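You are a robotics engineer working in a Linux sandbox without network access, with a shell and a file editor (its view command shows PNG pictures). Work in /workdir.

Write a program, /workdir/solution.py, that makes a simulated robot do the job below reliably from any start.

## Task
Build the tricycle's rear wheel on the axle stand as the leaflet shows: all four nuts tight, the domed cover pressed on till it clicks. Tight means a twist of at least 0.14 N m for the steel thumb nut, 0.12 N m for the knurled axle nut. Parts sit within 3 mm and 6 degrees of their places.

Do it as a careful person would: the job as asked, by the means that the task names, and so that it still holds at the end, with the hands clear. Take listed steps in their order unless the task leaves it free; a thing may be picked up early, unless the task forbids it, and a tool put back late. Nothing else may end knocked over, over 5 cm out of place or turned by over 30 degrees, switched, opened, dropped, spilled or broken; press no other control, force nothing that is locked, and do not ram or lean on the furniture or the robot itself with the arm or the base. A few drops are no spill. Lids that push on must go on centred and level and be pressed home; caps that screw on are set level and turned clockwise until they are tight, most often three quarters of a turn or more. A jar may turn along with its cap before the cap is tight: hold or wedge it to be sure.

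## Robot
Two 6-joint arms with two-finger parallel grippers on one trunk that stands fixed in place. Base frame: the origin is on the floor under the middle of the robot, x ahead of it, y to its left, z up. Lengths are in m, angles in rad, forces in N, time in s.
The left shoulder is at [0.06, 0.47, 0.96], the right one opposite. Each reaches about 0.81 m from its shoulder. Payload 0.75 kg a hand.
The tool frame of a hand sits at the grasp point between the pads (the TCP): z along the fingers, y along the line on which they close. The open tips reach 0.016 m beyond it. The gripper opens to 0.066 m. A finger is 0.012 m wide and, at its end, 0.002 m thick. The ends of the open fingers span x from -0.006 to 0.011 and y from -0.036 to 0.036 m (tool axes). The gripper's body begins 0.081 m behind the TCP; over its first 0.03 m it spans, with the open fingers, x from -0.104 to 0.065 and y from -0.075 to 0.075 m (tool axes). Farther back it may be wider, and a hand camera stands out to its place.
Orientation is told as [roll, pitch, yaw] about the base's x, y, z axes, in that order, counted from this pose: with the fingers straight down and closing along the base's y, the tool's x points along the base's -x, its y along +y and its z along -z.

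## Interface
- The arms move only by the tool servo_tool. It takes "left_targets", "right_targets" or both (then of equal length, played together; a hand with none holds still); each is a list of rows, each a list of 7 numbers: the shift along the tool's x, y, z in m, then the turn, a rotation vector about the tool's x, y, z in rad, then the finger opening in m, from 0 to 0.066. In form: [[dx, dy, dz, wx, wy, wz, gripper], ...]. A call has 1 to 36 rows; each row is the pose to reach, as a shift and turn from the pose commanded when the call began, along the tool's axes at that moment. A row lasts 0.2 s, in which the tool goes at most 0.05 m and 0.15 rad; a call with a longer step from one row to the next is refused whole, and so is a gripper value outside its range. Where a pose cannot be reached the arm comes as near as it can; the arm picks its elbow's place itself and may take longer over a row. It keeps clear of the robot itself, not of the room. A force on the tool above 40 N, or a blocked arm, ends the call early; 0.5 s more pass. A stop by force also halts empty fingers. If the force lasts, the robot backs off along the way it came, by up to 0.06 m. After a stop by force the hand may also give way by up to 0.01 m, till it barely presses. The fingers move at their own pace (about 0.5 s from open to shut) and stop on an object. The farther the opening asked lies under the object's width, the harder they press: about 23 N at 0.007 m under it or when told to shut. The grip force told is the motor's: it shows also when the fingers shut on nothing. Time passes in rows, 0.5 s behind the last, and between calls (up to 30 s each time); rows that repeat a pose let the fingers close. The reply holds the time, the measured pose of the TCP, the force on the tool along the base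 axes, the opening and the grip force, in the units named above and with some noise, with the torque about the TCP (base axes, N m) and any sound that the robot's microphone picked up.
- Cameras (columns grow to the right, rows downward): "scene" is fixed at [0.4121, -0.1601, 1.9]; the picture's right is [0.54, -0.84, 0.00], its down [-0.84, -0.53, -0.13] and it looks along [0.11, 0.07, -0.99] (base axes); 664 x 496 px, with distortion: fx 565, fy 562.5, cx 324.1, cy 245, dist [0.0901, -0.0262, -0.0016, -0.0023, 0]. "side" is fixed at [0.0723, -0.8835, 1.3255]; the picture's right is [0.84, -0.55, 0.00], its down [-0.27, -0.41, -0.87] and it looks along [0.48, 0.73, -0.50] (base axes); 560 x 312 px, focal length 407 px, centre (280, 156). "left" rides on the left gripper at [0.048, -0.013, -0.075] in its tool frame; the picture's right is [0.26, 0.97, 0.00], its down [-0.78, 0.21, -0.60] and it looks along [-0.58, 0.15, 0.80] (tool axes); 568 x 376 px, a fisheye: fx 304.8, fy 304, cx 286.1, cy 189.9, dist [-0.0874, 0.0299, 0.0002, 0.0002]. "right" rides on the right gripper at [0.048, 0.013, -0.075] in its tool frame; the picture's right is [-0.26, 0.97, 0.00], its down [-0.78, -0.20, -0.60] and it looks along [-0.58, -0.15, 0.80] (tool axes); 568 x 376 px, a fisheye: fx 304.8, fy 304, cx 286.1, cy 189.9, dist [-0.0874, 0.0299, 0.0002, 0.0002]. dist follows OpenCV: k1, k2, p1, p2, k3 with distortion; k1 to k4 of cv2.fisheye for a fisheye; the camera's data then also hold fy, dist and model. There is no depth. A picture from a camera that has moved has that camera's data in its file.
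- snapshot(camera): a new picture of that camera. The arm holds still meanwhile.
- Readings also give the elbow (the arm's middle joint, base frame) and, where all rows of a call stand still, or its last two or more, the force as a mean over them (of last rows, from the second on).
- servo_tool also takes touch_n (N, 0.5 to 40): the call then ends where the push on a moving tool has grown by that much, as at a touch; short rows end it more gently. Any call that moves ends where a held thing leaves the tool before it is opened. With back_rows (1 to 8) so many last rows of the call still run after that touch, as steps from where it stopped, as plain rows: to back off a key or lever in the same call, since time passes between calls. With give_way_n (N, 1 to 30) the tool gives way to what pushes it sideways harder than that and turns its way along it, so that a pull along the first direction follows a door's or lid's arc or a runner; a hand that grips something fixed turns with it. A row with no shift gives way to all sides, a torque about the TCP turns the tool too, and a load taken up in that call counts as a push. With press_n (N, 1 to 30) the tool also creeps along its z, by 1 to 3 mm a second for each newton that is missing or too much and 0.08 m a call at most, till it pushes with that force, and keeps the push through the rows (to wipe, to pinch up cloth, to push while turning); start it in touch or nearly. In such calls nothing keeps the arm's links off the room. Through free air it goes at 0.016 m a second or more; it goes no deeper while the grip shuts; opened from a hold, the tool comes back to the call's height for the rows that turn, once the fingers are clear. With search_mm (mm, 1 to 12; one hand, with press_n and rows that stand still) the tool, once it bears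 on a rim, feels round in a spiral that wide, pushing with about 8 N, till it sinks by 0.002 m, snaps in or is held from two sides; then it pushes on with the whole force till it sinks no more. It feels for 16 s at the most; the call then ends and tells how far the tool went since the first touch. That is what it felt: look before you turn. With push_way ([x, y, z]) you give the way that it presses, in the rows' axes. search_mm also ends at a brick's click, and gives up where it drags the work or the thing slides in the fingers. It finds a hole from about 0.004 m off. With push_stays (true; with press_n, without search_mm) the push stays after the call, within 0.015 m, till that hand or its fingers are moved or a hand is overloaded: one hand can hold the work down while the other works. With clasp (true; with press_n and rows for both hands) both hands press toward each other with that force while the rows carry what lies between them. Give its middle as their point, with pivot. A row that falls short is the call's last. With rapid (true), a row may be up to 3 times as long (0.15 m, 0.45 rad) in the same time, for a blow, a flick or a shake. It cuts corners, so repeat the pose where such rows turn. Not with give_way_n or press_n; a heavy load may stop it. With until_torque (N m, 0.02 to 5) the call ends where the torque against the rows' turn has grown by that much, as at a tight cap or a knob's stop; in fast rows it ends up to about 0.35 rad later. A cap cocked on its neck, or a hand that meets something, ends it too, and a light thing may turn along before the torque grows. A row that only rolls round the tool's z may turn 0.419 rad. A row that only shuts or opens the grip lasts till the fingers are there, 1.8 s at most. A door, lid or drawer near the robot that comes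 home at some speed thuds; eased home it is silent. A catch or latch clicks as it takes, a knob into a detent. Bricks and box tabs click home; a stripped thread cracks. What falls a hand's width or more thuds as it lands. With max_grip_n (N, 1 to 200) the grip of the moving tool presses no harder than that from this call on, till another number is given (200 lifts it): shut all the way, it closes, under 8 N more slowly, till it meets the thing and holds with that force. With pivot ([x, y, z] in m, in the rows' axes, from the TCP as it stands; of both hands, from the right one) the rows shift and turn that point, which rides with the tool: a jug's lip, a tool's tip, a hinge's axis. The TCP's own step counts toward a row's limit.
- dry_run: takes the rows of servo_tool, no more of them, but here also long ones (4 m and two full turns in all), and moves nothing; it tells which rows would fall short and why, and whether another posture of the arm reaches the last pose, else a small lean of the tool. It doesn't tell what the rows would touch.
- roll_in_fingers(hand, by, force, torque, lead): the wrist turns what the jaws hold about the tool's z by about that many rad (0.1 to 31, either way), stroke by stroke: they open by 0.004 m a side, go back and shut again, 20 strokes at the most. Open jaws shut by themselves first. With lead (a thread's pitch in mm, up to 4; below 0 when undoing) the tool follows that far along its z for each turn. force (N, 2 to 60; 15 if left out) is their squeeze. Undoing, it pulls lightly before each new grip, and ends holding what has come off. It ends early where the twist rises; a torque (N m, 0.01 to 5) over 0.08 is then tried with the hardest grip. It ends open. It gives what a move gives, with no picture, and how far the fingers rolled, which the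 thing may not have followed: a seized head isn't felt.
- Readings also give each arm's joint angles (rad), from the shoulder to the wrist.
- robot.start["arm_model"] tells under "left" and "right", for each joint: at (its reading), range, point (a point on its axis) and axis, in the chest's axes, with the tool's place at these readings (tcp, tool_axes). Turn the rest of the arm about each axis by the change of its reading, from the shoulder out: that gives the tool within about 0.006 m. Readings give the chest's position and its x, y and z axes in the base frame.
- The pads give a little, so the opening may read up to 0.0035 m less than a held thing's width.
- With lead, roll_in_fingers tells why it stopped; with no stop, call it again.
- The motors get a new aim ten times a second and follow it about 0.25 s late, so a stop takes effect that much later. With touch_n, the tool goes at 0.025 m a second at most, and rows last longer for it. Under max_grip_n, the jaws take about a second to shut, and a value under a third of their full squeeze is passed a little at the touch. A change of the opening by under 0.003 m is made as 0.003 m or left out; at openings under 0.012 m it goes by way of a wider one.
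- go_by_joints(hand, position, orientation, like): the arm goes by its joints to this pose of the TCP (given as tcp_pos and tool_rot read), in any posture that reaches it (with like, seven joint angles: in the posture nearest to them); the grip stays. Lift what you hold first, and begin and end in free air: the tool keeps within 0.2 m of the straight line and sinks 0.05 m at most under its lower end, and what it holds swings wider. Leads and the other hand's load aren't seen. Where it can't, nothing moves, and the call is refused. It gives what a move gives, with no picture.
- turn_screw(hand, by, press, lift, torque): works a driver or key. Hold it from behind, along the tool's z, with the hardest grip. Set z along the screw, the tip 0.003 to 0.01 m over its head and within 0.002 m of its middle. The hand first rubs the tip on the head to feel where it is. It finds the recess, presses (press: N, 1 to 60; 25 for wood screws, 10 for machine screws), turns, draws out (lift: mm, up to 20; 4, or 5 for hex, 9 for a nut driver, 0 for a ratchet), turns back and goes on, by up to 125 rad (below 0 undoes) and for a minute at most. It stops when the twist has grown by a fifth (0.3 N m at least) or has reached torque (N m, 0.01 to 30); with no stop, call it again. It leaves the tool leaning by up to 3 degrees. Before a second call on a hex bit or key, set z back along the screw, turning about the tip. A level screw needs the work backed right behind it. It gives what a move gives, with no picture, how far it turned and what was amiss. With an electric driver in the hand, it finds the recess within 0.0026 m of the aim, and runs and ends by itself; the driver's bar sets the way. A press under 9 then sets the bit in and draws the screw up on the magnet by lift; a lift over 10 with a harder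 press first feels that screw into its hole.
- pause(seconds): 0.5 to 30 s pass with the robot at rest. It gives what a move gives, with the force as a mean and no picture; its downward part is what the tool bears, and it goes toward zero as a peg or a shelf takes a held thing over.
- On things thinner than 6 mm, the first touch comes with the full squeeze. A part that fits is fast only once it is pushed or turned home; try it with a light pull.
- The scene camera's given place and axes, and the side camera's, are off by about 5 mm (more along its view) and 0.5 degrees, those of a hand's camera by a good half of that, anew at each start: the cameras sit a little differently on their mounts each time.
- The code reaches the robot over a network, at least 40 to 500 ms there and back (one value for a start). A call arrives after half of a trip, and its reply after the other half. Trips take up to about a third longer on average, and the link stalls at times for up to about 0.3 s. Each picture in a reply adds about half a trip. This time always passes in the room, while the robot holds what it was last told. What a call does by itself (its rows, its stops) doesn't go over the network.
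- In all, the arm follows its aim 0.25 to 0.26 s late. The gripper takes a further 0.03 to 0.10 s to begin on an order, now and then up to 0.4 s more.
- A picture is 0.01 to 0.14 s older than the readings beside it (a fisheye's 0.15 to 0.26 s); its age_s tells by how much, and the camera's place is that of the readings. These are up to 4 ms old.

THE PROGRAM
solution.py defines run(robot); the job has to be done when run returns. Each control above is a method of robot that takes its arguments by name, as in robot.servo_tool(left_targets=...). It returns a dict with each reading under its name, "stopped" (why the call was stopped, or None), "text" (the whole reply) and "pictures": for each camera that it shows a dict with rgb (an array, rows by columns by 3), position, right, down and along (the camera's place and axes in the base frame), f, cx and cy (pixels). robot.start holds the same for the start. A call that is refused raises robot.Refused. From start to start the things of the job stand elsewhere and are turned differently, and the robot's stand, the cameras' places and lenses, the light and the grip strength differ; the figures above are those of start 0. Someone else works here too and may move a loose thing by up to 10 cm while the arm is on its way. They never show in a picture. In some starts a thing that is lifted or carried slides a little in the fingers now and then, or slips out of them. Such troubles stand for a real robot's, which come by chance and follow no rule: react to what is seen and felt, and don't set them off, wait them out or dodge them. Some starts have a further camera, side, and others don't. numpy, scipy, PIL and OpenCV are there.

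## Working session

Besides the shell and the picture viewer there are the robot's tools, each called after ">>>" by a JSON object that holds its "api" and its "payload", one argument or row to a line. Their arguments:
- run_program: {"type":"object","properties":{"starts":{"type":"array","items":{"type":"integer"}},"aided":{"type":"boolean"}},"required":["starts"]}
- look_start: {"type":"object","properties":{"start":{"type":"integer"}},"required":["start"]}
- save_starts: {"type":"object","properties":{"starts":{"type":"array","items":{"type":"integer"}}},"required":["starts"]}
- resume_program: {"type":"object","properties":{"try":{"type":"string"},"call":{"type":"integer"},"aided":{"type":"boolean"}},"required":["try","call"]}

Start 0 reads:
t: 0.0
left_tcp_pos: [0.3596, 0.2117, 0.9911]
left_tool_rot: [0.012, 0.015, -0.003]
left_ft_force: [0.8, -0.6, -0.5]
left_torque: [0.03, -0.02, 0.01]
left_gripper_width: 0.066
left_gripper_force: 0.1
left_joint angles: [0.71, 0.155, 0.0, 1.604, 0.002, 1.403, 0.707]
left_elbow: [0.1399, 0.4009, 1.247]
right_tcp_pos: [0.273, -0.0953, 1.0714]
right_tool_rot: [-0.019, 0.01, 0.002]
right_ft_force: [-0.6, -0.4, 0.0]
right_torque: [0.02, -0.04, 0.0]
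right_gripper_width: 0.066
right_gripper_force: 0.1
right_joint angles: [1.054, 0.271, 0.0, 1.173, 0.0, 1.721, 1.051]
right_elbow: [0.1278, -0.3498, 1.2329]
chest position: [0.0001, -0.0001, 0.9599]
chest axes: [[1.0, 0.0004, 0.0], [-0.0004, 1.0, 0.0], [0.0, 0.0, 1.0]]
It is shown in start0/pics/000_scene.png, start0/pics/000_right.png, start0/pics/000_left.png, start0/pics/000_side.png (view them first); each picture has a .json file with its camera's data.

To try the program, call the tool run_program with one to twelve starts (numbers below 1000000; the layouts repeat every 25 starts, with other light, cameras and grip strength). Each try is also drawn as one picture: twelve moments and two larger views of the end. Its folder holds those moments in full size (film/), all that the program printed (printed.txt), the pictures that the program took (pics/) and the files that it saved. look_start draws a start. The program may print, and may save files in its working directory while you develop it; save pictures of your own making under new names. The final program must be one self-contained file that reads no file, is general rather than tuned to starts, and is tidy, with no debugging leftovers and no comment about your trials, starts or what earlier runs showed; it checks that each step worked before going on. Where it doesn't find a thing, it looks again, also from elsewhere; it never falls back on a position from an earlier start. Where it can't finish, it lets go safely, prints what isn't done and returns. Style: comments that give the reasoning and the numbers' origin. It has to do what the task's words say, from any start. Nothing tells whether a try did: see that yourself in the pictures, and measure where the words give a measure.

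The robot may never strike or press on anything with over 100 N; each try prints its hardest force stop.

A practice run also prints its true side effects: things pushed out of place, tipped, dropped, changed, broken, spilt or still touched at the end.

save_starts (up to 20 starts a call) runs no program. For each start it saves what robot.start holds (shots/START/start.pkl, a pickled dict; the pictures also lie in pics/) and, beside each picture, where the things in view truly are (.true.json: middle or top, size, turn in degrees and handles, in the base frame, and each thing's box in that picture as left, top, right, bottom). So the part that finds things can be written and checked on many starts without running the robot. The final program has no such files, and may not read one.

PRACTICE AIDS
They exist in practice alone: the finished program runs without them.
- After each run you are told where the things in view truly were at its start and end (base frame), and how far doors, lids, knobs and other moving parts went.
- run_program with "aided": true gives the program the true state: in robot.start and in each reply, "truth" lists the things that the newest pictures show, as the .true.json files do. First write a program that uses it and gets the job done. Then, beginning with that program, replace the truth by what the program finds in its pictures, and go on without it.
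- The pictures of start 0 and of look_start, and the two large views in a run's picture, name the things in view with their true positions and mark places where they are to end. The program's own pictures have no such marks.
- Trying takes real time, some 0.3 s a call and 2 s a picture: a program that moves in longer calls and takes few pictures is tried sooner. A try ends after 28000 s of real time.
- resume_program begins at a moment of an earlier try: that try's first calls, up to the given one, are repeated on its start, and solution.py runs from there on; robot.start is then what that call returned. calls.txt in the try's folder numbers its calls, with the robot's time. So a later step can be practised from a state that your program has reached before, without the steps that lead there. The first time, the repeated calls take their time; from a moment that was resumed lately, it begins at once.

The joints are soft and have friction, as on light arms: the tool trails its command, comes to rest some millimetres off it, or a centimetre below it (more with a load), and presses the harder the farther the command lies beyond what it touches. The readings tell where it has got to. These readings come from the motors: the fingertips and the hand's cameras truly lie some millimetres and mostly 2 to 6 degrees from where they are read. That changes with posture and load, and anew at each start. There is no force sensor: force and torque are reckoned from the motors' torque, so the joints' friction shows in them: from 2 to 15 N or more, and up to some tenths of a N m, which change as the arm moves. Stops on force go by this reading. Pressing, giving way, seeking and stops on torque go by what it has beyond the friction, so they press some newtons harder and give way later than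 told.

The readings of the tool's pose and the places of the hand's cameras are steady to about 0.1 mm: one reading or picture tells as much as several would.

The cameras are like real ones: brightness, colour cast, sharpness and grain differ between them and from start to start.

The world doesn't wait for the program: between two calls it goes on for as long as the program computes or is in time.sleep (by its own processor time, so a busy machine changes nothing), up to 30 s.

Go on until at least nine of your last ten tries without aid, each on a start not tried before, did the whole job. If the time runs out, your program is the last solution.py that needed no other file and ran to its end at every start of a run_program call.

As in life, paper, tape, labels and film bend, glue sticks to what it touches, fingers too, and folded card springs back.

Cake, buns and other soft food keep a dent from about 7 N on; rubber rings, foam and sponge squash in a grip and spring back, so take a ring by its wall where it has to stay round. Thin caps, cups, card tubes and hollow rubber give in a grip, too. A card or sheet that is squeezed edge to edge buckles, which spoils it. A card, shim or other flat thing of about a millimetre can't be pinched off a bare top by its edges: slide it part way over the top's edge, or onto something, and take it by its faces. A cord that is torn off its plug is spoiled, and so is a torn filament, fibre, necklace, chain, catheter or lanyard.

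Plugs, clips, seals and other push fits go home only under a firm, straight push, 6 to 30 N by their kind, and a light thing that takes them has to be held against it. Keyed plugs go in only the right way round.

```bash
cd /workdir; ls -laR . | head -100; nproc; free -g; python3 -c "import cv2, numpy, scipy; print(cv2.__version__, numpy.__version__, scipy.__version__)"
```

```text
.:
total 16
drwxr-xr-x  4 agent agent 4096 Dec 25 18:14 .
drwxr-xr-x 22 root  root  4096 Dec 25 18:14 ..
drwxr-xr-x  2 agent agent 4096 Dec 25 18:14 pics
drwxr-xr-x  3 agent agent 4096 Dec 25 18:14 start0

./pics:
total 8
drwxr-xr-x 2 agent agent 4096 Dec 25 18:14 .
drwxr-xr-x 4 agent agent 4096 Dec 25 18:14 ..

./start0:
total 12
drwxr-xr-x 3 agent agent 4096 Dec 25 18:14 .
drwxr-xr-x 4 agent agent 4096 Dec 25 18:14 ..
drwxr-xr-x 2 agent agent 4096 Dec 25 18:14 pics

./start0/pics:
total 1300
drwxr-xr-x 2 agent agent   4096 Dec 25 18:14 .
drwxr-xr-x 3 agent agent   4096 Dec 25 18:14 ..
-rw-r--r-- 1 agent agent    273 Jan  1  1970 000_left.json
-rw-r--r-- 1 agent agent 274263 Jan  1  1970 000_left.png
-rw-r--r-- 1 agent agent    275 Jan  1  1970 000_right.json
-rw-r--r-- 1 agent agent 339679 Jan  1  1970 000_right.png
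-rw-r--r-- 1 agent agent    275 Jan  1  1970 000_scene.json
-rw-r--r-- 1 agent agent 432130 Jan  1  1970 000_scene.png
-rw-r--r-- 1 agent agent    198 Jan  1  1970 000_side.json
-rw-r--r-- 1 agent agent 254372 Jan  1  1970 000_side.png
2
               total        used        free      shared  buff/cache   available
Mem:               3           0           3           0           0           3
Swap:              0           0           0
4.12.0 2.3.5 1.16.1
```

View /workdir/start0/pics/000_scene.png

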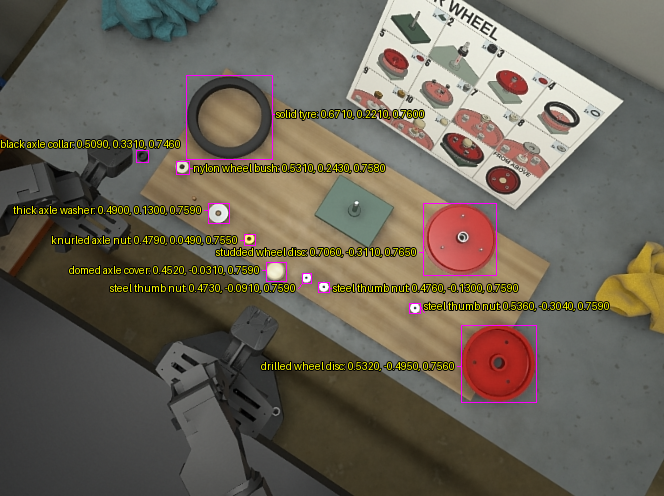

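View /workdir/start0/pics/000_right.png

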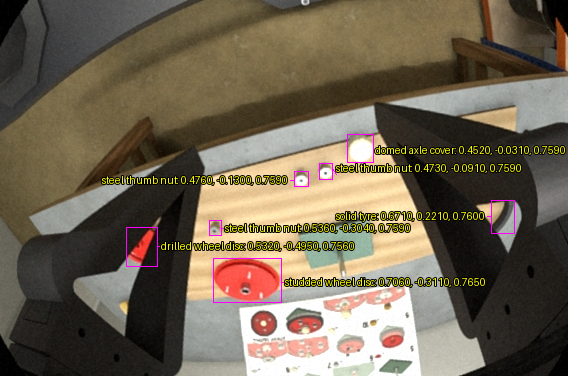

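View /workdir/start0/pics/000_left.png

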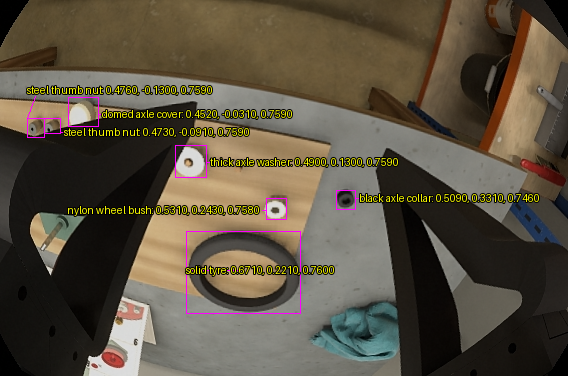

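View /workdir/start0/pics/000_side.png

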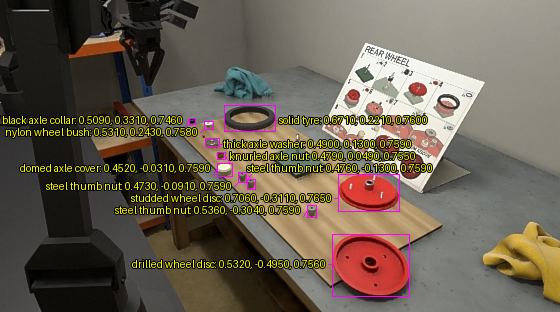

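>>> {"api": "save_starts", "payload": {
  "starts": [0,1,2,3,4,5,6,7,8,9,10,11,12,13,14,15,16,17,18,19]
}}

```text
shots/0: start.pkl, pics/000_scene.true.json, pics/000_right.true.json, pics/000_left.true.json, pics/000_side.true.json
shots/1: start.pkl, pics/000_scene.true.json, pics/000_right.true.json, pics/000_left.true.json, pics/000_side.true.json
shots/2: start.pkl, pics/000_scene.true.json, pics/000_right.true.json, pics/000_left.true.json, pics/000_side.true.json
shots/3: start.pkl, pics/000_scene.true.json, pics/000_right.true.json, pics/000_left.true.json, pics/000_side.true.json
shots/4: start.pkl, pics/000_scene.true.json, pics/000_right.true.json, pics/000_left.true.json, pics/000_side.true.json
shots/5: start.pkl, pics/000_scene.true.json, pics/000_right.true.json, pics/000_left.true.json, pics/000_side.true.json
shots/6: start.pkl, pics/000_scene.true.json, pics/000_right.true.json, pics/000_left.true.json, pics/000_side.true.json
shots/7: start.pkl, pics/000_scene.true.json, pics/000_right.true.json, pics/000_left.true.json, pics/000_side.true.json
shots/8: start.pkl, pics/000_scene.true.json, pics/000_right.true.json, pics/000_left.true.json, pics/000_side.true.json
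shots/9: start.pkl, pics/000_scene.true.json, pics/000_right.true.json, pics/000_left.true.json, pics/000_side.true.json
shots/10: start.pkl, pics/000_scene.true.json, pics/000_right.true.json, pics/000_left.true.json, pics/000_side.true.json
shots/11: start.pkl, pics/000_scene.true.json, pics/000_right.true.json, pics/000_left.true.json, pics/000_side.true.json
shots/12: start.pkl, pics/000_scene.true.json, pics/000_right.true.json, pics/000_left.true.json, pics/000_side.true.json
shots/13: start.pkl, pics/000_scene.true.json, pics/000_right.true.json, pics/000_left.true.json, pics/000_side.true.json
shots/14: start.pkl, pics/000_scene.true.json, pics/000_right.true.json, pics/000_left.true.json, pics/000_side.true.json
shots/15: start.pkl, pics/000_scene.true.json, pics/000_right.true.json, pics/000_left.true.json, pics/000_side.true.json
shots/16: start.pkl, pics/000_scene.true.json, pics/000_right.true.json, pics/000_left.true.json, pics/000_side.true.json
shots/17: start.pkl, pics/000_scene.true.json, pics/000_right.true.json, pics/000_left.true.json, pics/000_side.true.json
shots/18: start.pkl, pics/000_scene.true.json, pics/000_right.true.json, pics/000_left.true.json, pics/000_side.true.json
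shots/19: start.pkl, pics/000_scene.true.json, pics/000_right.true.json, pics/000_left.true.json, pics/000_side.true.json
```

```bash
cd /workdir; cat start0/pics/*.json
```

```text
{"position": [0.3125, 0.1991, 1.0658], "right": [-0.2528, 0.9673, 0.0164], "down": [0.786, 0.1954, 0.5866], "along": [0.5642, 0.1613, -0.8098], "f": 304.8, "cx": 286.1, "cy": 189.9, "fy": 304.0, "dist": [-0.0874, 0.0299, 0.0002, 0.0002], "model": "fisheye", "age_s": 0.237}{"position": [0.2263, -0.0814, 1.1457], "right": [0.2533, 0.9672, -0.021], "down": [0.783, -0.1922, 0.5916], "along": [0.5682, -0.1662, -0.8059], "f": 304.8, "cx": 286.1, "cy": 189.9, "fy": 304.0, "dist": [-0.0874, 0.0299, 0.0002, 0.0002], "model": "fisheye", "age_s": 0.182}{"position": [0.4121, -0.1601, 1.9], "right": [0.5361, -0.8442, 0.0], "down": [-0.8371, -0.5316, -0.1291], "along": [0.109, 0.0692, -0.9916], "f": 565.0, "cx": 324.1, "cy": 245.0, "fy": 562.5, "dist": [0.0901, -0.0262, -0.0016, -0.0023, 0], "model": "radial", "age_s": 0.118}{"position": [0.0723, -0.8835, 1.3255], "right": [0.8363, -0.5483, 0.0], "down": [-0.2714, -0.414, -0.8689], "along": [0.4764, 0.7266, -0.4951], "f": 406.6, "cx": 280.0, "cy": 156.0, "age_s": 0.107}
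```

```bash
cd /workdir; ls -R shots/0; cat shots/0/pics/000_scene.true.json; python3 -c "
import pickle
s=pickle.load(open('shots/0/start.pkl','rb'))
for k,v in s.items():
    if k=='pictures':
        for c,p in v.items(): print(c,{a:(b if a!='rgb' else b.shape) for a,b in p.items()})
    else: print(k,repr(v))
"
```

```text
shots/0:
pics
start.pkl

shots/0/pics:
000_left.json
000_left.png
000_left.true.json
000_right.json
000_right.png
000_right.true.json
000_scene.json
000_scene.png
000_scene.true.json
000_side.json
000_side.png
000_side.true.json
{"time_s": 0.0, "things": [{"name": "black axle collar", "centre": [0.509, 0.331, 0.746], "size": [0.022, 0.021, 0.012], "yaw": 153.0, "tilt": 0, "foot_top_z": [0.74, 0.752], "box": [136, 150, 148, 162]}, {"name": "studded wheel disc", "centre": [0.706, -0.311, 0.765], "size": [0.146, 0.144, 0.032], "yaw": 179.0, "tilt": 0, "foot_top_z": [0.749, 0.781], "box": [423, 203, 496, 275]}, {"name": "solid tyre", "centre": [0.671, 0.221, 0.76], "size": [0.172, 0.169, 0.022], "yaw": -178.0, "tilt": 0, "foot_top_z": [0.749, 0.771], "box": [186, 75, 272, 159]}, {"name": "drilled wheel disc", "centre": [0.532, -0.495, 0.756], "size": [0.146, 0.144, 0.016], "yaw": -87.0, "tilt": 8, "foot_top_z": [0.738, 0.774], "box": [461, 325, 536, 402]}, {"name": "nylon wheel bush", "centre": [0.531, 0.243, 0.758], "size": [0.026, 0.025, 0.018], "yaw": -22.0, "tilt": 0, "foot_top_z": [0.749, 0.767], "box": [176, 161, 189, 174]}, {"name": "thick axle washer", "centre": [0.49, 0.13, 0.759], "size": [0.04, 0.038, 0.005], "yaw": -90.0, "tilt": 0, "foot_top_z": [0.757, 0.762], "box": [208, 203, 229, 223]}, {"name": "steel thumb nut", "centre": [0.476, -0.13, 0.759], "size": [0.02, 0.02, 0.02], "yaw": -173.0, "tilt": 0, "foot_top_z": [0.749, 0.769], "box":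 [318, 282, 329, 292]}, {"name": "steel thumb nut", "centre": [0.473, -0.091, 0.759], "size": [0.02, 0.02, 0.02], "yaw": -1.0, "tilt": 0, "foot_top_z": [0.749, 0.769], "box": [302, 273, 311, 283]}, {"name": "steel thumb nut", "centre": [0.536, -0.304, 0.759], "size": [0.02, 0.02, 0.02], "yaw": 66.0, "tilt": 0, "foot_top_z": [0.749, 0.769], "box": [409, 303, 420, 313]}, {"name": "knurled axle nut", "centre": [0.479, 0.049, 0.755], "size": [0.022, 0.022, 0.012], "yaw": 79.0, "tilt": 0, "foot_top_z": [0.749, 0.761], "box": [244, 234, 255, 245]}, {"name": "domed axle cover", "centre": [0.452, -0.031, 0.759], "size": [0.038, 0.038, 0.021], "yaw": 21.0, "tilt": 0, "foot_top_z": [0.749, 0.77], "box": [266, 262, 286, 281]}]}stopped None
text 't: 0.0\nleft_tcp_pos: [0.3596, 0.2117, 0.9911]\nleft_tool_rot: [0.012, 0.015, -0.003]\nleft_ft_force: [0.8, -0.6, -0.5]\nleft_torque: [0.03, -0.02, 0.01]\nleft_gripper_width: 0.066\nleft_gripper_force: 0.1\nleft_joint angles: [0.71, 0.155, 0.0, 1.604, 0.002, 1.403, 0.707]\nleft_elbow: [0.1399, 0.4009, 1.247]\nright_tcp_pos: [0.273, -0.0953, 1.0714]\nright_tool_rot: [-0.019, 0.01, 0.002]\nright_ft_force: [-0.6, -0.4, 0.0]\nright_torque: [0.02, -0.04, 0.0]\nright_gripper_width: 0.066\nright_gripper_force: 0.1\nright_joint angles: [1.054, 0.271, 0.0, 1.173, 0.0, 1.721, 1.051]\nright_elbow: [0.1278, -0.3498, 1.2329]\nchest position: [0.0001, -0.0001, 0.9599]\nchest axes: [[1.0, 0.0004, 0.0], [-0.0004, 1.0, 0.0], [0.0, 0.0, 1.0]]'
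t 0.0
left_tcp_pos [0.3596, 0.2117, 0.9911]
left_tool_rot [0.012, 0.015, -0.003]
left_ft_force [0.8, -0.6, -0.5]
left_torque [0.03, -0.02, 0.01]
left_gripper_width 0.066
left_gripper_force 0.1
left_joint angles [0.71, 0.155, 0.0, 1.604, 0.002, 1.403, 0.707]
left_elbow [0.1399, 0.4009, 1.247]
right_tcp_pos [0.273, -0.0953, 1.0714]
right_tool_rot [-0.019, 0.01, 0.002]
right_ft_force [-0.6, -0.4, 0.0]
right_torque [0.02, -0.04, 0.0]
right_gripper_width 0.066
right_gripper_force 0.1
right_joint angles [1.054, 0.271, 0.0, 1.173, 0.0, 1.721, 1.051]
right_elbow [0.1278, -0.3498, 1.2329]
chest position [0.0001, -0.0001, 0.9599]
chest axes [[1.0, 0.0004, 0.0], [-0.0004, 1.0, 0.0], [0.0, 0.0, 1.0]]
scene {'position': array([ 0.4121, -0.1601,  1.9   ]), 'right': array([ 0.5361, -0.8442,  0.    ]), 'down': array([-0.8371, -0.5316, -0.1291]), 'along': array([ 0.109 ,  0.0692, -0.9916]), 'f': 565.0, 'cx': 324.1, 'cy': 245.0, 'fy': 562.5, 'dist': array([ 0.0901, -0.0262, -0.0016, -0.0023,  0.    ]), 'model': 'radial', 'age_s': 0.118, 'rgb': (496, 664, 3)}
right {'position': array([ 0.2263, -0.0814,  1.1457]), 'right': array([ 0.2533,  0.9672, -0.021 ]), 'down': array([ 0.783 , -0.1922,  0.5916]), 'along': array([ 0.5682, -0.1662, -0.8059]), 'f': 304.8, 'cx': 286.1, 'cy': 189.9, 'fy': 304.0, 'dist': array([-0.0874,  0.0299,  0.0002,  0.0002]), 'model': 'fisheye', 'age_s': 0.182, 'rgb': (376, 568, 3)}
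left {'position': array([0.3125, 0.1991, 1.0658]), 'right': array([-0.2528,  0.9673,  0.0164]), 'down': array([0.786 , 0.1954, 0.5866]), 'along': array([ 0.5642,  0.1613, -0.8098]), 'f': 304.8, 'cx': 286.1, 'cy': 189.9, 'fy': 304.0, 'dist': array([-0.0874,  0.0299,  0.0002,  0.0002]), 'model': 'fisheye', 'age_s': 0.237, 'rgb': (376, 568, 3)}
side {'position': array([ 0.0723, -0.8835,  1.3255]), 'right': array([ 0.8363, -0.5483,  0.    ]), 'down': array([-0.2714, -0.414 , -0.8689]), 'along': array([ 0.4764,  0.7266, -0.4951]), 'f': 406.6, 'cx': 280.0, 'cy': 156.0, 'age_s': 0.107, 'rgb': (312, 560, 3)}
arm_model {'left': {'at': [0.71087, 0.15516, 0.0, 1.60466, 0.00157, 1.40237, 0.70651], 'range': [[-3.05433, 3.05433], [-1.81514, 1.22173], [0.0, 0.0], [0.03491, 3.10669], [-3.05433, 3.05433], [-1.8326, 2.19911], [-3.05433, 3.05433]], 'point': [[0.06, 0.47, -0.0481], [0.06, 0.47, 0.0], [0.06, 0.47, 0.0], [0.1397, 0.4014, 0.2872], [0.2885, 0.2732, 0.2496], [0.363, 0.2091, 0.2308], [0.3612, 0.2104, 0.1261]], 'axis': [[0.0, 0.0, -1.0], [0.6525, 0.7578, 0.0], [0.0, 0.0, 0.0], [0.6525, 0.7578, 0.0], [-0.7443, 0.6409, 0.1879], [0.6523, 0.7579, -0.0015], [0.0166, -0.0123, 0.9998]], 'slides': [False, False, False, False, False, False, False], 'tcp': [0.3597, 0.2116, 0.0311], 'tool_axes': [[-0.9999, 0.0033, 0.0159], [0.0035, 0.9999, 0.0123], [-0.0158, 0.0123, -0.9998]]}, 'right': {'at': [1.05366, 0.27122, 0.0, 1.17234, 0.00087, 1.7202, 1.05051], 'range': [[-3.05433, 3.05433], [-1.81514, 1.22173], [0.0, 0.0], [0.03491, 3.10669], [-3.05433, 3.05433], [-1.8326, 2.19911], [-3.05433, 3.05433]], 'point': [[0.06, -0.47, -0.048], [0.06, -0.47, 0.0], [0.06, -0.47, 0.0], [0.1281, -0.3503, 0.2731], [0.2262, -0.1778, 0.2984], [0.2753, -0.0916, 0.3111], [0.274, -0.0936, 0.2064]], 'axis': [[0.0, 0.0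, 1.0], [-0.8692, 0.4945, 0.0], [0.0, 0.0, 0.0], [-0.8692, 0.4945, 0.0], [0.4905, 0.8622, 0.1268], [-0.8692, 0.4944, 0.0008], [-0.0117, -0.0189, -0.9998]], 'slides': [False, False, False, False, False, False, False], 'tcp': [0.273, -0.0954, 0.1114], 'tool_axes': [[-0.9999, -0.0022, 0.011], [-0.0024, 0.9998, -0.0189], [-0.0109, -0.0189, -0.9998]]}}
```

>>> {"api": "save_starts", "payload": {
  "starts": [20,21,22,23,24]
}}

```text
shots/20: start.pkl, pics/000_scene.true.json, pics/000_right.true.json, pics/000_left.true.json, pics/000_side.true.json
shots/21: start.pkl, pics/000_scene.true.json, pics/000_right.true.json, pics/000_left.true.json, pics/000_side.true.json
shots/22: start.pkl, pics/000_scene.true.json, pics/000_right.true.json, pics/000_left.true.json, pics/000_side.true.json
shots/23: start.pkl, pics/000_scene.true.json, pics/000_right.true.json, pics/000_left.true.json, pics/000_side.true.json
shots/24: start.pkl, pics/000_scene.true.json, pics/000_right.true.json, pics/000_left.true.json, pics/000_side.true.json
```

```bash
cd /workdir; mkdir -p tmp; cat > tmp/mont.py <<'E'
import cv2, numpy as np, sys
def mont(files, cols, out, scale=1.0):
    ims=[cv2.imread(f) for f in files]
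    ims=[cv2.resize(i,None,fx=scale,fy=scale,interpolation=cv2.INTER_AREA if scale<1 else cv2.INTER_CUBIC) for i in ims]
    h=max(i.shape[0] for i in ims); w=max(i.shape[1] for i in ims)
    rows=(len(ims)+cols-1)//cols
    M=np.zeros((rows*h,cols*w,3),np.uint8)
    for k,i in enumerate(ims):
        r,c=divmod(k,cols); M[r*h:r*h+i.shape[0],c*w:c*w+i.shape[1]]=i
        cv2.putText(M,'/'.join(files[k].split('/')[-3:])[-28:],(c*w+3,r*h+14),cv2.FONT_HERSHEY_SIMPLEX,0.45,(0,255,255),1)
    cv2.imwrite(out,M)
if __name__=='__main__':
    mont(sys.argv[4:],int(sys.argv[2]),sys.argv[1],float(sys.argv[3]))
E
python3 tmp/mont.py tmp/m1.png 3 1 shots/{1,2,3,4,5,6}/pics/000_scene.png
python3 -c "
import cv2
i=cv2.imread('shots/0/pics/000_scene.png')
c=i[0:220,330:640]
cv2.imwrite('tmp/leaf.png',cv2.resize(c,None,fx=5,fy=5,interpolation=cv2.INTER_CUBIC))
"
```

```text
(no output)
```

View /workdir/tmp/m1.png

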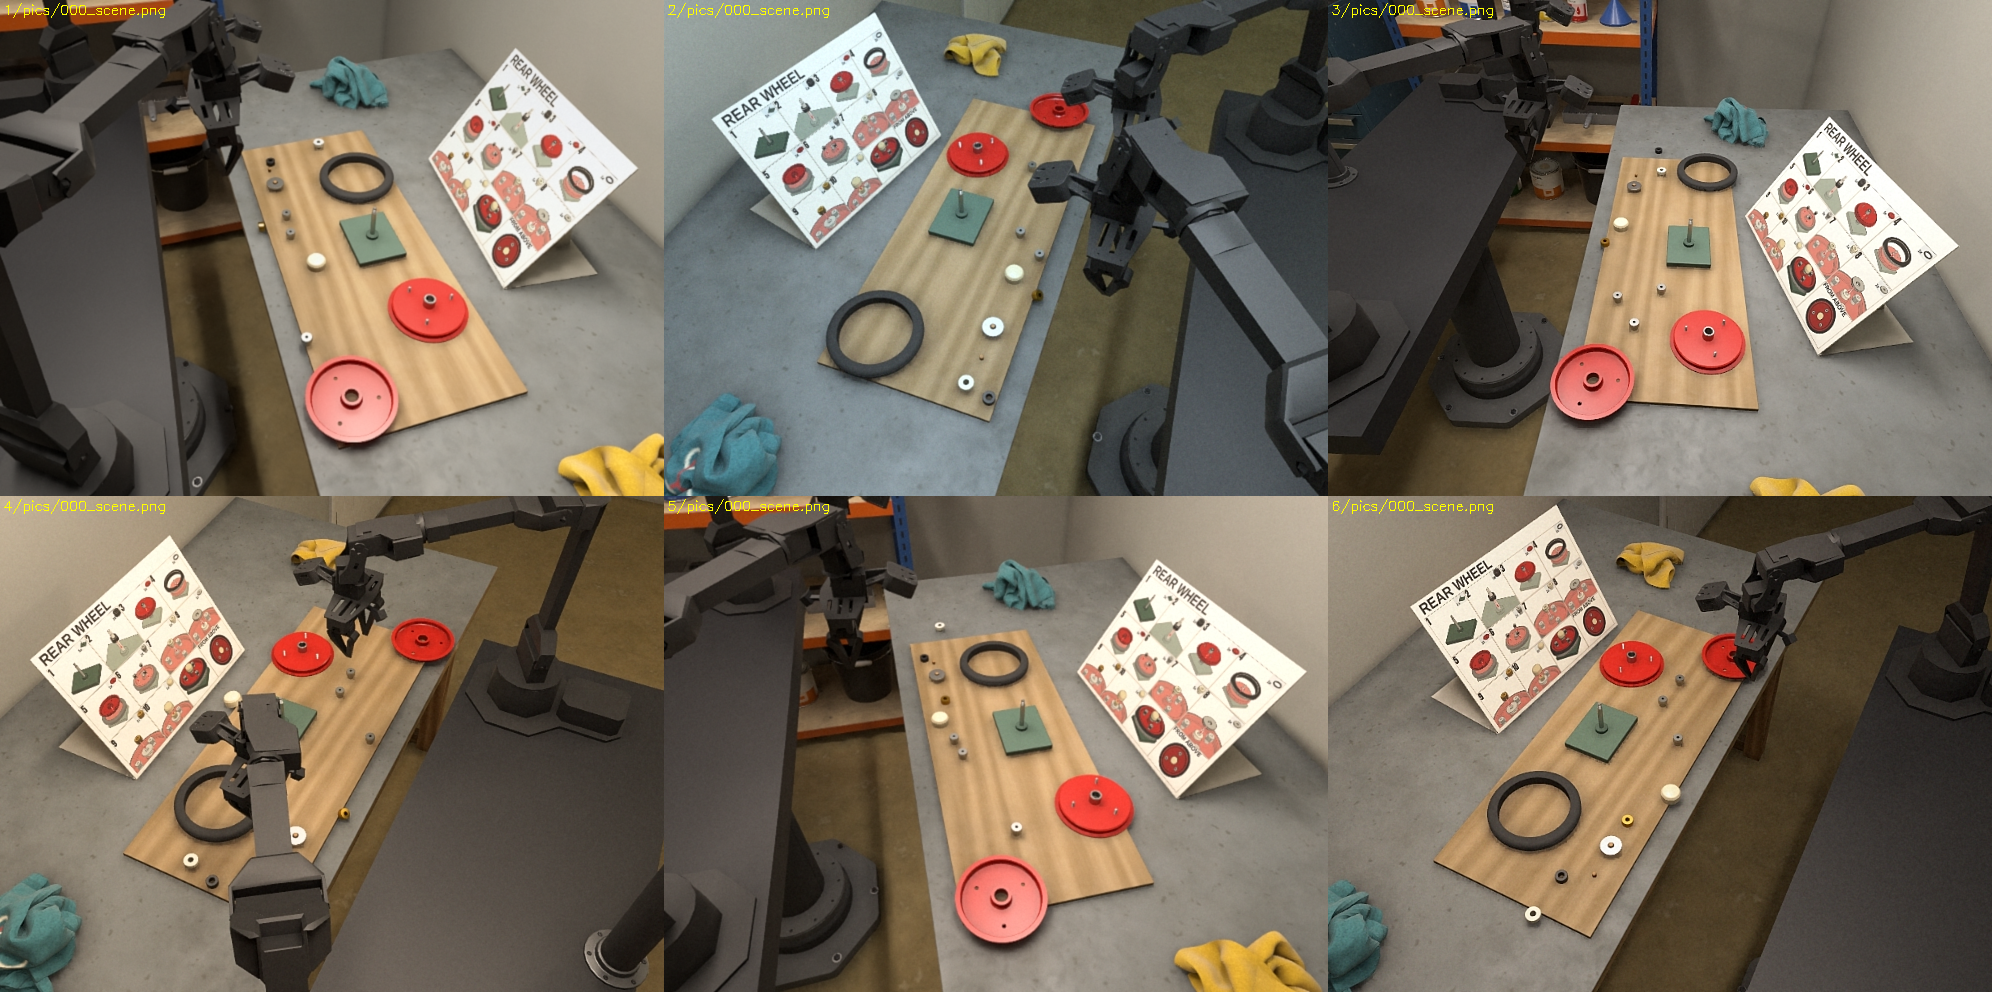

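View /workdir/tmp/leaf.png

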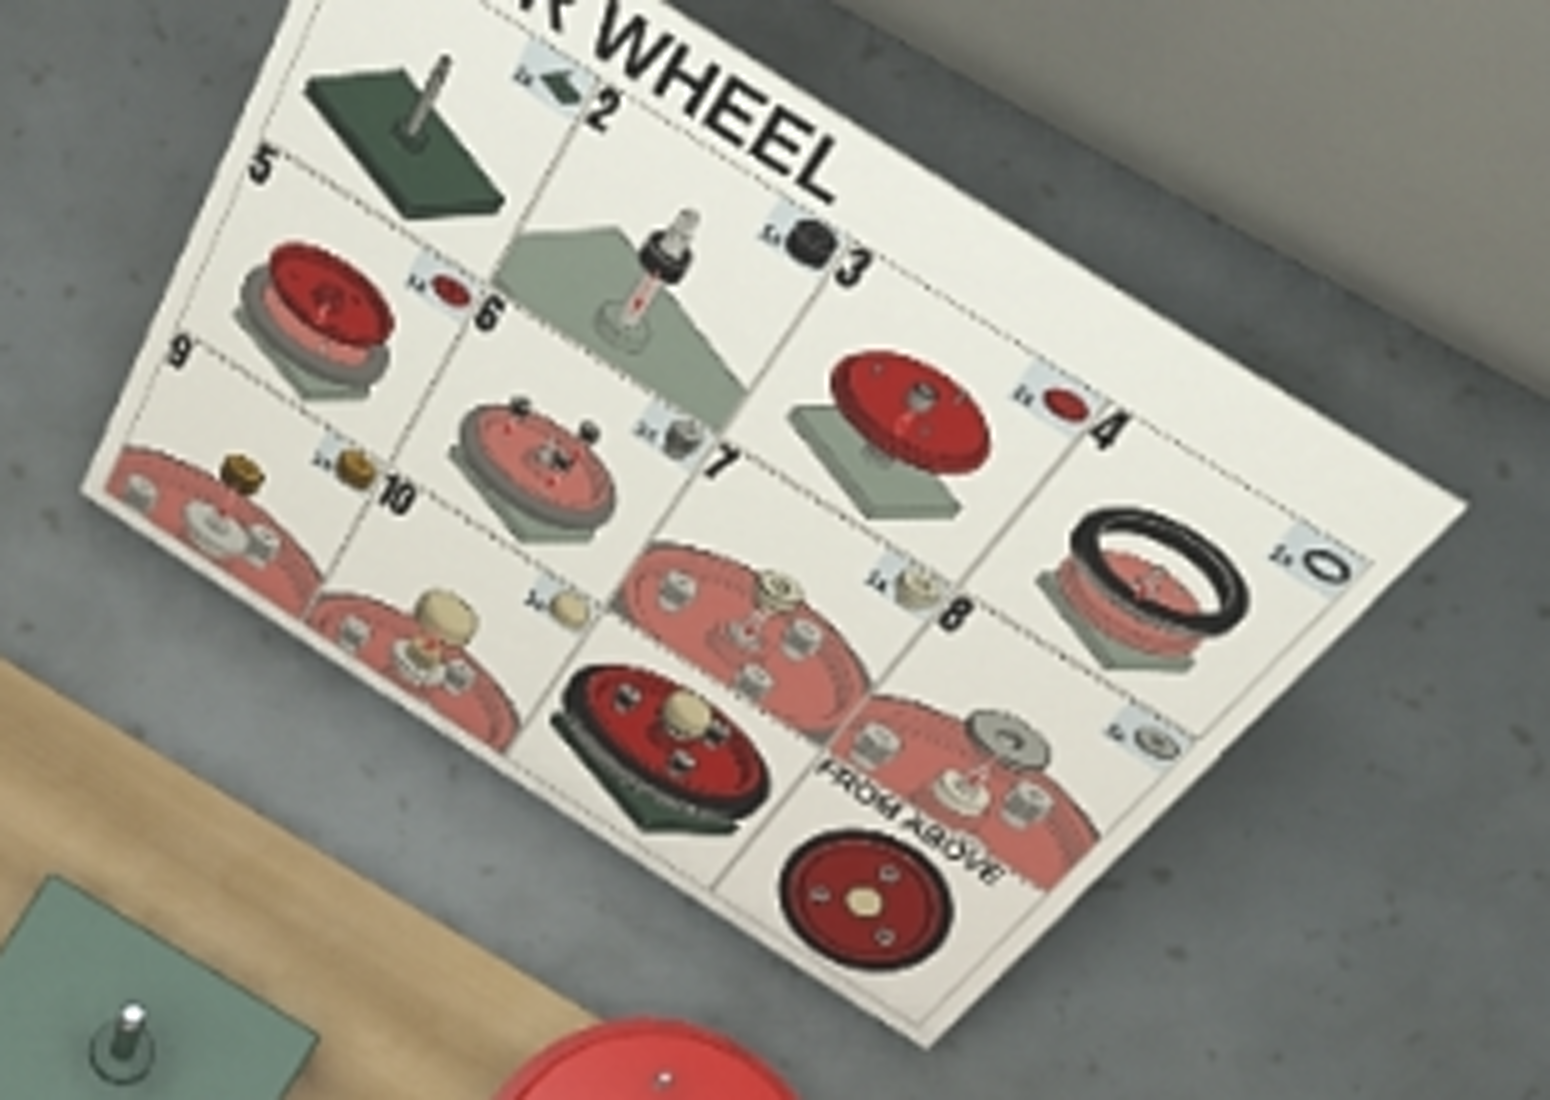

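```bash
cd /workdir; cat > tmp/lay.py <<'E'
import json,glob,pickle,numpy as np
short={'black axle collar':'collar','studded wheel disc':'stud','solid tyre':'tyre','drilled wheel disc':'drill','nylon wheel bush':'bush','thick axle washer':'wash','steel thumb nut':'tn','knurled axle nut':'kn','domed axle cover':'cover'}
for s in range(25):
    st=pickle.load(open(f'shots/{s}/start.pkl','rb'))
    d={}
    for f in glob.glob(f'shots/{s}/pics/*.true.json'):
        for t in json.load(open(f))['things']:
            d[(t['name'],tuple(t['centre']))]=t
    print(s,'cams',list(st['pictures']),'scene',st['pictures']['scene']['position'],'f',st['pictures']['scene']['f'],'L',st['left_tcp_pos'],'R',st['right_tcp_pos'])
    print('   ','; '.join(f"{short.get(k[0],k[0])} {k[1][0]:.3f},{k[1][1]:.3f},{t['foot_top_z'][0]:.3f}"+(f" T{t['tilt']}" if t.get('tilt') else '') for k,t in sorted(d.items())))
E
python3 tmp/lay.py
```

```text
0 cams ['scene', 'right', 'left', 'side'] scene [ 0.4121 -0.1601  1.9   ] f 565.0 L [0.3596, 0.2117, 0.9911] R [0.273, -0.0953, 1.0714]
    collar 0.509,0.331,0.740; cover 0.452,-0.031,0.749; drill 0.532,-0.495,0.738 T8; kn 0.479,0.049,0.749; bush 0.531,0.243,0.749; tyre 0.671,0.221,0.749; tn 0.473,-0.091,0.749; tn 0.476,-0.130,0.749; tn 0.536,-0.304,0.749; stud 0.706,-0.311,0.749; wash 0.490,0.130,0.757
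1 cams ['scene', 'right', 'left', 'side'] scene [ 0.2706 -0.7872  1.5188] f 517.5 L [0.3259, 0.1369, 0.9984] R [0.3233, -0.1427, 1.0531]
    axle stand 0.590,-0.100,0.749; collar 0.449,0.217,0.749; cover 0.461,-0.131,0.749; drill 0.433,-0.424,0.749; kn 0.380,0.007,0.737 T90; bush 0.579,0.248,0.749; tyre 0.626,0.098,0.749; tn 0.394,-0.301,0.749; tn 0.432,-0.042,0.749; tn 0.438,0.017,0.749; stud 0.626,-0.295,0.749; wash 0.440,0.130,0.757; wheel board 0.550,-0.100,0.740
2 cams ['scene', 'right', 'left', 'side'] scene [0.3381 0.5763 1.6205] f 539.0 L [0.3198, 0.1528, 1.0663] R [0.3401, -0.0938, 1.0222]
    axle stand 0.640,-0.100,0.749; collar 0.453,0.256,0.749; cover 0.490,0.005,0.749; drill 0.537,-0.505,0.736 T7; kn 0.434,0.033,0.737 T44; bush 0.497,0.247,0.749; tyre 0.685,0.209,0.749; tn 0.456,-0.053,0.749; tn 0.509,-0.096,0.749; tn 0.542,-0.289,0.749; stud 0.676,-0.295,0.749; wash 0.490,0.130,0.757; wheel board 0.600,-0.100,0.740
3 cams ['scene', 'right', 'left', 'side'] scene [ 0.5979 -0.8637  1.4656] f 441.8 L [0.2636, 0.1209, 1.0777] R [0.3299, -0.1254, 1.0294]
    axle stand 0.640,-0.100,0.749; collar 0.547,0.339,0.740; cover 0.472,-0.033,0.749; drill 0.471,-0.460,0.749; kn 0.441,-0.098,0.749; bush 0.562,0.203,0.749; tyre 0.692,0.212,0.749; tn 0.492,-0.270,0.749; tn 0.533,-0.337,0.749; tn 0.582,-0.242,0.749; stud 0.677,-0.358,0.749; wash 0.490,0.130,0.757; wheel board 0.600,-0.100,0.740
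4 cams ['scene', 'right', 'left', 'side'] scene [0.0098 0.5322 1.8085] f 665.4 L [0.3493, 0.0464, 0.9609] R [0.3576, -0.3089, 1.0042]
    axle stand 0.490,-0.250,0.749; collar 0.430,0.123,0.749; cover 0.627,-0.273,0.738 T16; drill 0.318,-0.626,0.749; kn 0.282,-0.107,0.737 T36; bush 0.483,0.107,0.749; tyre 0.505,-0.025,0.749; tn 0.309,-0.294,0.749; tn 0.421,-0.387,0.749; tn 0.424,-0.451,0.749; stud 0.555,-0.470,0.749; wash 0.340,-0.020,0.757; wheel board 0.450,-0.250,0.740
5 cams ['scene', 'right', 'left', 'side'] scene [ 0.412  -0.8275  1.4898] f 487.6 L [0.3216, 0.1486, 1.0508] R [0.3356, -0.1096, 1.0205]
    axle stand 0.640,-0.100,0.749; collar 0.469,0.210,0.749; cover 0.473,-0.030,0.749; drill 0.507,-0.466,0.749; kn 0.495,0.036,0.749; bush 0.529,0.350,0.740; tyre 0.636,0.146,0.749; tn 0.493,-0.099,0.749; tn 0.503,-0.146,0.749; tn 0.563,-0.349,0.749; stud 0.721,-0.320,0.749; wash 0.490,0.130,0.757; wheel board 0.600,-0.100,0.740
6 cams ['scene', 'right', 'left', 'side'] scene [0.1444 0.6555 1.7961] f 665.4 L [0.3258, 0.7146, 0.9845] R [0.3666, -0.1992, 0.9882]
    axle stand 0.640,-0.100,0.749; collar 0.538,0.220,0.749; cover 0.445,-0.022,0.749; drill 0.484,-0.432,0.749; kn 0.490,0.068,0.749; bush 0.543,0.300,0.740; tyre 0.655,0.125,0.749; tn 0.490,-0.148,0.749; tn 0.560,-0.305,0.749; tn 0.565,-0.231,0.749; stud 0.683,-0.312,0.749; wash 0.490,0.130,0.757; wheel board 0.600,-0.100,0.740
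7 cams ['scene', 'right', 'left', 'side'] scene [ 0.2639 -0.7165  1.5361] f 474.8 L [0.3098, 0.1725, 1.0727] R [0.3239, -0.1401, 1.0412]
    axle stand 0.590,-0.050,0.749; collar 0.585,0.306,0.749; cover 0.440,0.055,0.749; drill 0.470,-0.423,0.749; kn 0.379,0.130,0.739 T28; bush 0.491,0.288,0.749; tyre 0.580,0.149,0.749; tn 0.409,-0.120,0.749; tn 0.411,-0.307,0.749; tn 0.513,-0.174,0.749; stud 0.626,-0.245,0.749; wash 0.440,0.180,0.757; wheel board 0.550,-0.050,0.740
8 cams ['scene', 'right', 'left', 'side'] scene [0.3168 0.455  1.64  ] f 587.6 L [0.2601, 0.129, 1.0866] R [0.2737, -0.0934, 1.0739]
    collar 0.564,0.323,0.749; cover 0.437,-0.082,0.749; drill 0.481,-0.423,0.749; kn 0.380,0.058,0.739 T31; bush 0.488,0.196,0.749; tyre 0.627,0.176,0.749; tn 0.412,-0.268,0.749; tn 0.446,-0.021,0.749; tn 0.502,-0.166,0.749; stud 0.626,-0.245,0.749; wash 0.440,0.180,0.757; wheel board 0.550,-0.050,0.740
9 cams ['scene', 'right', 'left', 'side'] scene [ 0.3051 -0.5678  1.7117] f 502.4 L [0.3553, 0.2189, 1.0047] R [0.2781, -0.0745, 1.0545]
    collar 0.485,0.281,0.749; cover 0.447,-0.062,0.749; drill 0.504,-0.416,0.749; kn 0.463,0.067,0.749; bush 0.606,0.345,0.740; tyre 0.674,0.197,0.749; tn 0.487,-0.136,0.749; tn 0.504,-0.190,0.749; tn 0.521,-0.296,0.749; stud 0.693,-0.343,0.749; wash 0.490,0.130,0.757; wheel board 0.600,-0.100,0.740
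10 cams ['scene', 'right', 'left', 'side'] scene [0.8797 0.3208 1.6334] f 521.3 L [0.3296, 0.1286, 0.9884] R [0.4041, -0.2176, 1.0085]
    axle stand 0.590,-0.150,0.749; collar 0.493,0.293,0.740; cover 0.400,-0.114,0.749; drill 0.444,-0.455,0.749; kn 0.496,0.033,0.749; bush 0.375,0.139,0.735 T90; tyre 0.608,0.164,0.749; tn 0.417,-0.273,0.749; tn 0.440,-0.339,0.749; tn 0.510,-0.288,0.749; stud 0.626,-0.345,0.749; wash 0.440,0.080,0.757; wheel board 0.550,-0.150,0.740
11 cams ['scene', 'right', 'left', 'side'] scene [0.4922 0.3612 1.6755] f 532.6 L [0.331, 0.1243, 1.0191] R [0.4414, -0.3112, 1.0206]
    axle stand 0.640,-0.200,0.749; collar 0.453,0.134,0.749; cover 0.490,-0.095,0.749; drill 0.528,-0.505,0.749; kn 0.441,-0.176,0.749; bush 0.465,0.222,0.740; tyre 0.672,0.133,0.749; tn 0.432,-0.397,0.740; tn 0.483,-0.149,0.749; tn 0.531,-0.315,0.749; stud 0.702,-0.440,0.749; wash 0.490,0.030,0.757; wheel board 0.600,-0.200,0.740
12 cams ['scene', 'right', 'left', 'side'] scene [0.795 0.49  1.495] f 578.5 L [0.3495, 0.0473, 0.9604] R [0.3487, -0.2302, 1.0522]
    axle stand 0.540,-0.200,0.749; collar 0.377,0.098,0.749; cover 0.406,-0.167,0.749; drill 0.381,-0.587,0.749; kn 0.368,-0.045,0.749; bush 0.495,0.233,0.740; tyre 0.509,0.020,0.749; tn 0.377,-0.378,0.749; tn 0.395,-0.101,0.749; tn 0.571,-0.506,0.749; stud 0.576,-0.395,0.749; wash 0.390,0.030,0.757; wheel board 0.500,-0.200,0.740
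13 cams ['scene', 'right', 'left', 'side'] scene [ 0.1738 -0.9079  1.4559] f 548.7 L [0.3428, 0.0862, 1.0252] R [0.3724, -0.1884, 1.0081]
    axle stand 0.590,-0.150,0.749; collar 0.593,0.268,0.740; cover 0.439,-0.053,0.749; drill 0.533,-0.531,0.749; kn 0.380,0.033,0.738 T29; bush 0.393,0.091,0.749; tyre 0.601,0.107,0.749; tn 0.355,-0.357,0.740 T180; tn 0.414,-0.184,0.749; tn 0.485,-0.270,0.749; stud 0.626,-0.345,0.749; wash 0.440,0.080,0.757; wheel board 0.550,-0.150,0.740
14 cams ['scene', 'right', 'left', 'side'] scene [ 0.2941 -0.8311  1.4898] f 500.0 L [0.2675, 0.1113, 1.0713] R [0.274, -0.0908, 1.0612]
    collar 0.526,0.339,0.740; cover 0.503,-0.138,0.749; drill 0.549,-0.476,0.749; kn 0.430,-0.026,0.739 T30; bush 0.448,0.244,0.749; tyre 0.676,0.162,0.749; tn 0.454,-0.219,0.749; tn 0.490,-0.289,0.749; tn 0.541,-0.240,0.749; stud 0.676,-0.295,0.749; wash 0.490,0.130,0.757
15 cams ['scene', 'right', 'left', 'side'] scene [ 0.2902 -0.7345  1.6165] f 560.6 L [0.3375, 0.1065, 1.0334] R [0.3128, -0.1654, 1.0671]
    collar 0.433,0.119,0.738 T38; cover 0.450,-0.113,0.749; drill 0.579,-0.479,0.749; kn 0.507,0.067,0.749; bush 0.633,0.329,0.740; tyre 0.637,0.143,0.749; tn 0.457,-0.239,0.749; tn 0.561,-0.242,0.749; tn 0.569,-0.351,0.749; stud 0.708,-0.309,0.749; wash 0.490,0.130,0.757; wheel board 0.600,-0.100,0.740
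16 cams ['scene', 'right', 'left', 'side'] scene [ 0.1555 -0.8213  1.4569] f 545.4 L [0.3189, 0.1526, 1.0256] R [0.3353, -0.1078, 0.9826]
    axle stand 0.590,-0.050,0.749; collar 0.501,0.290,0.749; cover 0.558,-0.164,0.749; drill 0.464,-0.453,0.735 T7; kn 0.381,0.052,0.739 T31; bush 0.487,0.219,0.749; tyre 0.640,0.206,0.749; tn 0.442,-0.046,0.749; tn 0.453,0.007,0.749; tn 0.558,-0.278,0.749; stud 0.669,-0.333,0.749; wash 0.440,0.180,0.757; wheel board 0.550,-0.050,0.740
17 cams ['scene', 'right', 'left', 'side'] scene [ 0.2081 -0.6458  1.5652] f 550.5 L [0.3782, 0.1776, 0.9898] R [0.3396, -0.0944, 1.025]
    axle stand 0.590,-0.050,0.749; collar 0.596,0.295,0.749; cover 0.501,-0.223,0.749; drill 0.478,-0.355,0.749; kn 0.431,0.081,0.749; bush 0.519,0.309,0.749; tyre 0.663,0.149,0.749; tn 0.430,-0.015,0.749; tn 0.440,-0.239,0.749; tn 0.450,0.030,0.749; stud 0.670,-0.311,0.749; wash 0.440,0.180,0.757; wheel board 0.550,-0.050,0.740
18 cams ['scene', 'right', 'left', 'side'] scene [ 0.0499 -0.835   1.4278] f 585.4 L [0.3431, 0.0839, 1.0019] R [0.3741, -0.2898, 0.9935]
    axle stand 0.540,-0.200,0.749; collar 0.478,0.153,0.749; cover 0.460,-0.324,0.749; drill 0.405,-0.529,0.749; kn 0.326,-0.276,0.737 T90; bush 0.462,0.236,0.740; tyre 0.582,0.018,0.749; tn 0.369,-0.158,0.749; tn 0.583,-0.494,0.749; tn 0.658,-0.207,0.749; stud 0.576,-0.395,0.749; wash 0.390,0.030,0.757; wheel board 0.500,-0.200,0.740
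19 cams ['scene', 'right', 'left', 'side'] scene [ 0.2281 -1.0646  1.7449] f 665.4 L [0.3289, 0.1312, 1.0466] R [0.3368, -0.1048, 1.0458]
    axle stand 0.590,-0.050,0.749; collar 0.540,0.304,0.749; cover 0.459,-0.184,0.749; drill 0.437,-0.435,0.749; kn 0.379,0.138,0.738 T29; bush 0.614,0.373,0.740; tyre 0.605,0.175,0.749; tn 0.395,-0.072,0.749; tn 0.409,-0.128,0.749; tn 0.581,-0.345,0.749; stud 0.626,-0.245,0.749; wash 0.440,0.180,0.757; wheel board 0.550,-0.050,0.740
20 cams ['scene', 'right', 'left', 'side'] scene [ 0.2065 -0.7764  1.4916] f 512.6 L [0.2654, 0.1169, 1.0776] R [0.2744, -0.0903, 1.0838]
    collar 0.455,0.261,0.749; cover 0.453,-0.037,0.749; drill 0.493,-0.454,0.749; kn 0.456,0.078,0.749; bush 0.548,0.330,0.740; tyre 0.695,0.210,0.749; tn 0.449,-0.231,0.749; tn 0.536,-0.247,0.749; tn 0.626,-0.428,0.749; stud 0.676,-0.295,0.749; wash 0.490,0.130,0.757
21 cams ['scene', 'right', 'left', 'side'] scene [ 0.3281 -0.8246  1.5172] f 521.9 L [0.2772, 0.0844, 1.085] R [0.3298, -0.1262, 1.0412]
    axle stand 0.590,-0.050,0.749; collar 0.492,0.150,0.749; cover 0.458,-0.009,0.749; drill 0.526,-0.434,0.749; kn 0.383,-0.030,0.737 T45; bush 0.487,0.250,0.749; tyre 0.632,0.215,0.749; tn 0.397,-0.139,0.749; tn 0.404,-0.395,0.749; tn 0.451,-0.217,0.749; stud 0.626,-0.245,0.749; wash 0.440,0.180,0.757; wheel board 0.550,-0.050,0.740
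22 cams ['scene', 'right', 'left', 'side'] scene [ 0.1956 -0.8622  1.437 ] f 563.7 L [0.2741, 0.0935, 1.0663] R [0.3215, -0.1466, 1.01]
    axle stand 0.690,-0.150,0.749; collar 0.515,0.142,0.749; cover 0.516,-0.190,0.749; drill 0.616,-0.539,0.749; kn 0.493,-0.063,0.749; bush 0.500,0.298,0.740; tyre 0.709,0.201,0.749; tn 0.563,-0.102,0.749; tn 0.598,-0.308,0.749; tn 0.618,-0.355,0.749; stud 0.723,-0.332,0.749; wash 0.540,0.080,0.757; wheel board 0.650,-0.150,0.740
23 cams ['scene', 'right', 'left', 'side'] scene [ 0.0791 -0.6677  1.689 ] f 603.9 L [0.3109, 0.1699, 1.0735] R [0.3343, -0.7077, 1.0464]
    collar 0.564,0.244,0.749; cover 0.502,-0.010,0.749; drill 0.476,-0.423,0.749; kn 0.430,-0.197,0.737 T32; bush 0.461,0.257,0.749; tyre 0.653,0.116,0.749; tn 0.462,-0.282,0.749; tn 0.492,-0.098,0.749; tn 0.497,-0.158,0.749; stud 0.676,-0.295,0.749; wash 0.490,0.130,0.757
24 cams ['scene', 'right', 'left', 'side'] scene [ 0.1741 -0.7864  1.4652] f 533.9 L [0.3292, 0.1296, 1.0373] R [0.3247, -0.1402, 1.0395]
    axle stand 0.590,-0.100,0.749; collar 0.533,0.242,0.749; cover 0.424,-0.239,0.749; drill 0.520,-0.463,0.749; kn 0.406,0.074,0.749; bush 0.537,0.286,0.749; tyre 0.605,0.125,0.749; tn 0.401,-0.332,0.749; tn 0.405,-0.168,0.749; tn 0.484,-0.220,0.749; stud 0.626,-0.295,0.749; wash 0.440,0.130,0.757; wheel board 0.550,-0.100,0.740
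```

>>> {"api": "look_start", "payload": {
  "start": 4
}}

```text
t: 0.0
left_tcp_pos: [0.3493, 0.0464, 0.9609]
left_tool_rot: [0.017, 0.014, -0.004]
left_ft_force: [-0.2, 0.1, 1.5]
left_torque: [0.03, 0.0, 0.02]
left_gripper_width: 0.0661
left_gripper_force: 0.0
left_joint angles: [0.97, 0.599, 0.0, 1.019, 0.003, 1.548, 0.965]
left_elbow: [0.183, 0.2901, 1.1739]
right_tcp_pos: [0.3576, -0.3089, 1.0042]
right_tool_rot: [-0.01, 0.018, 0.003]
right_ft_force: [-0.5, -0.2, 0.0]
right_torque: [-0.01, -0.02, -0.05]
right_gripper_width: 0.0661
right_gripper_force: 0.1
right_joint angles: [0.497, -0.038, 0.0, 1.805, 0.0, 1.396, 0.494]
right_elbow: [0.1019, -0.447, 1.262]
chest position: [-0.0001, 0.0, 0.9601]
chest axes: [[1.0, 0.0004, 0.0], [-0.0004, 1.0, 0.0], [0.0, 0.0, 1.0]]
pictures: runs/003_start4/pics/000_scene.png, runs/003_start4/pics/000_right.png, runs/003_start4/pics/000_left.png, runs/003_start4/pics/000_side.png
```

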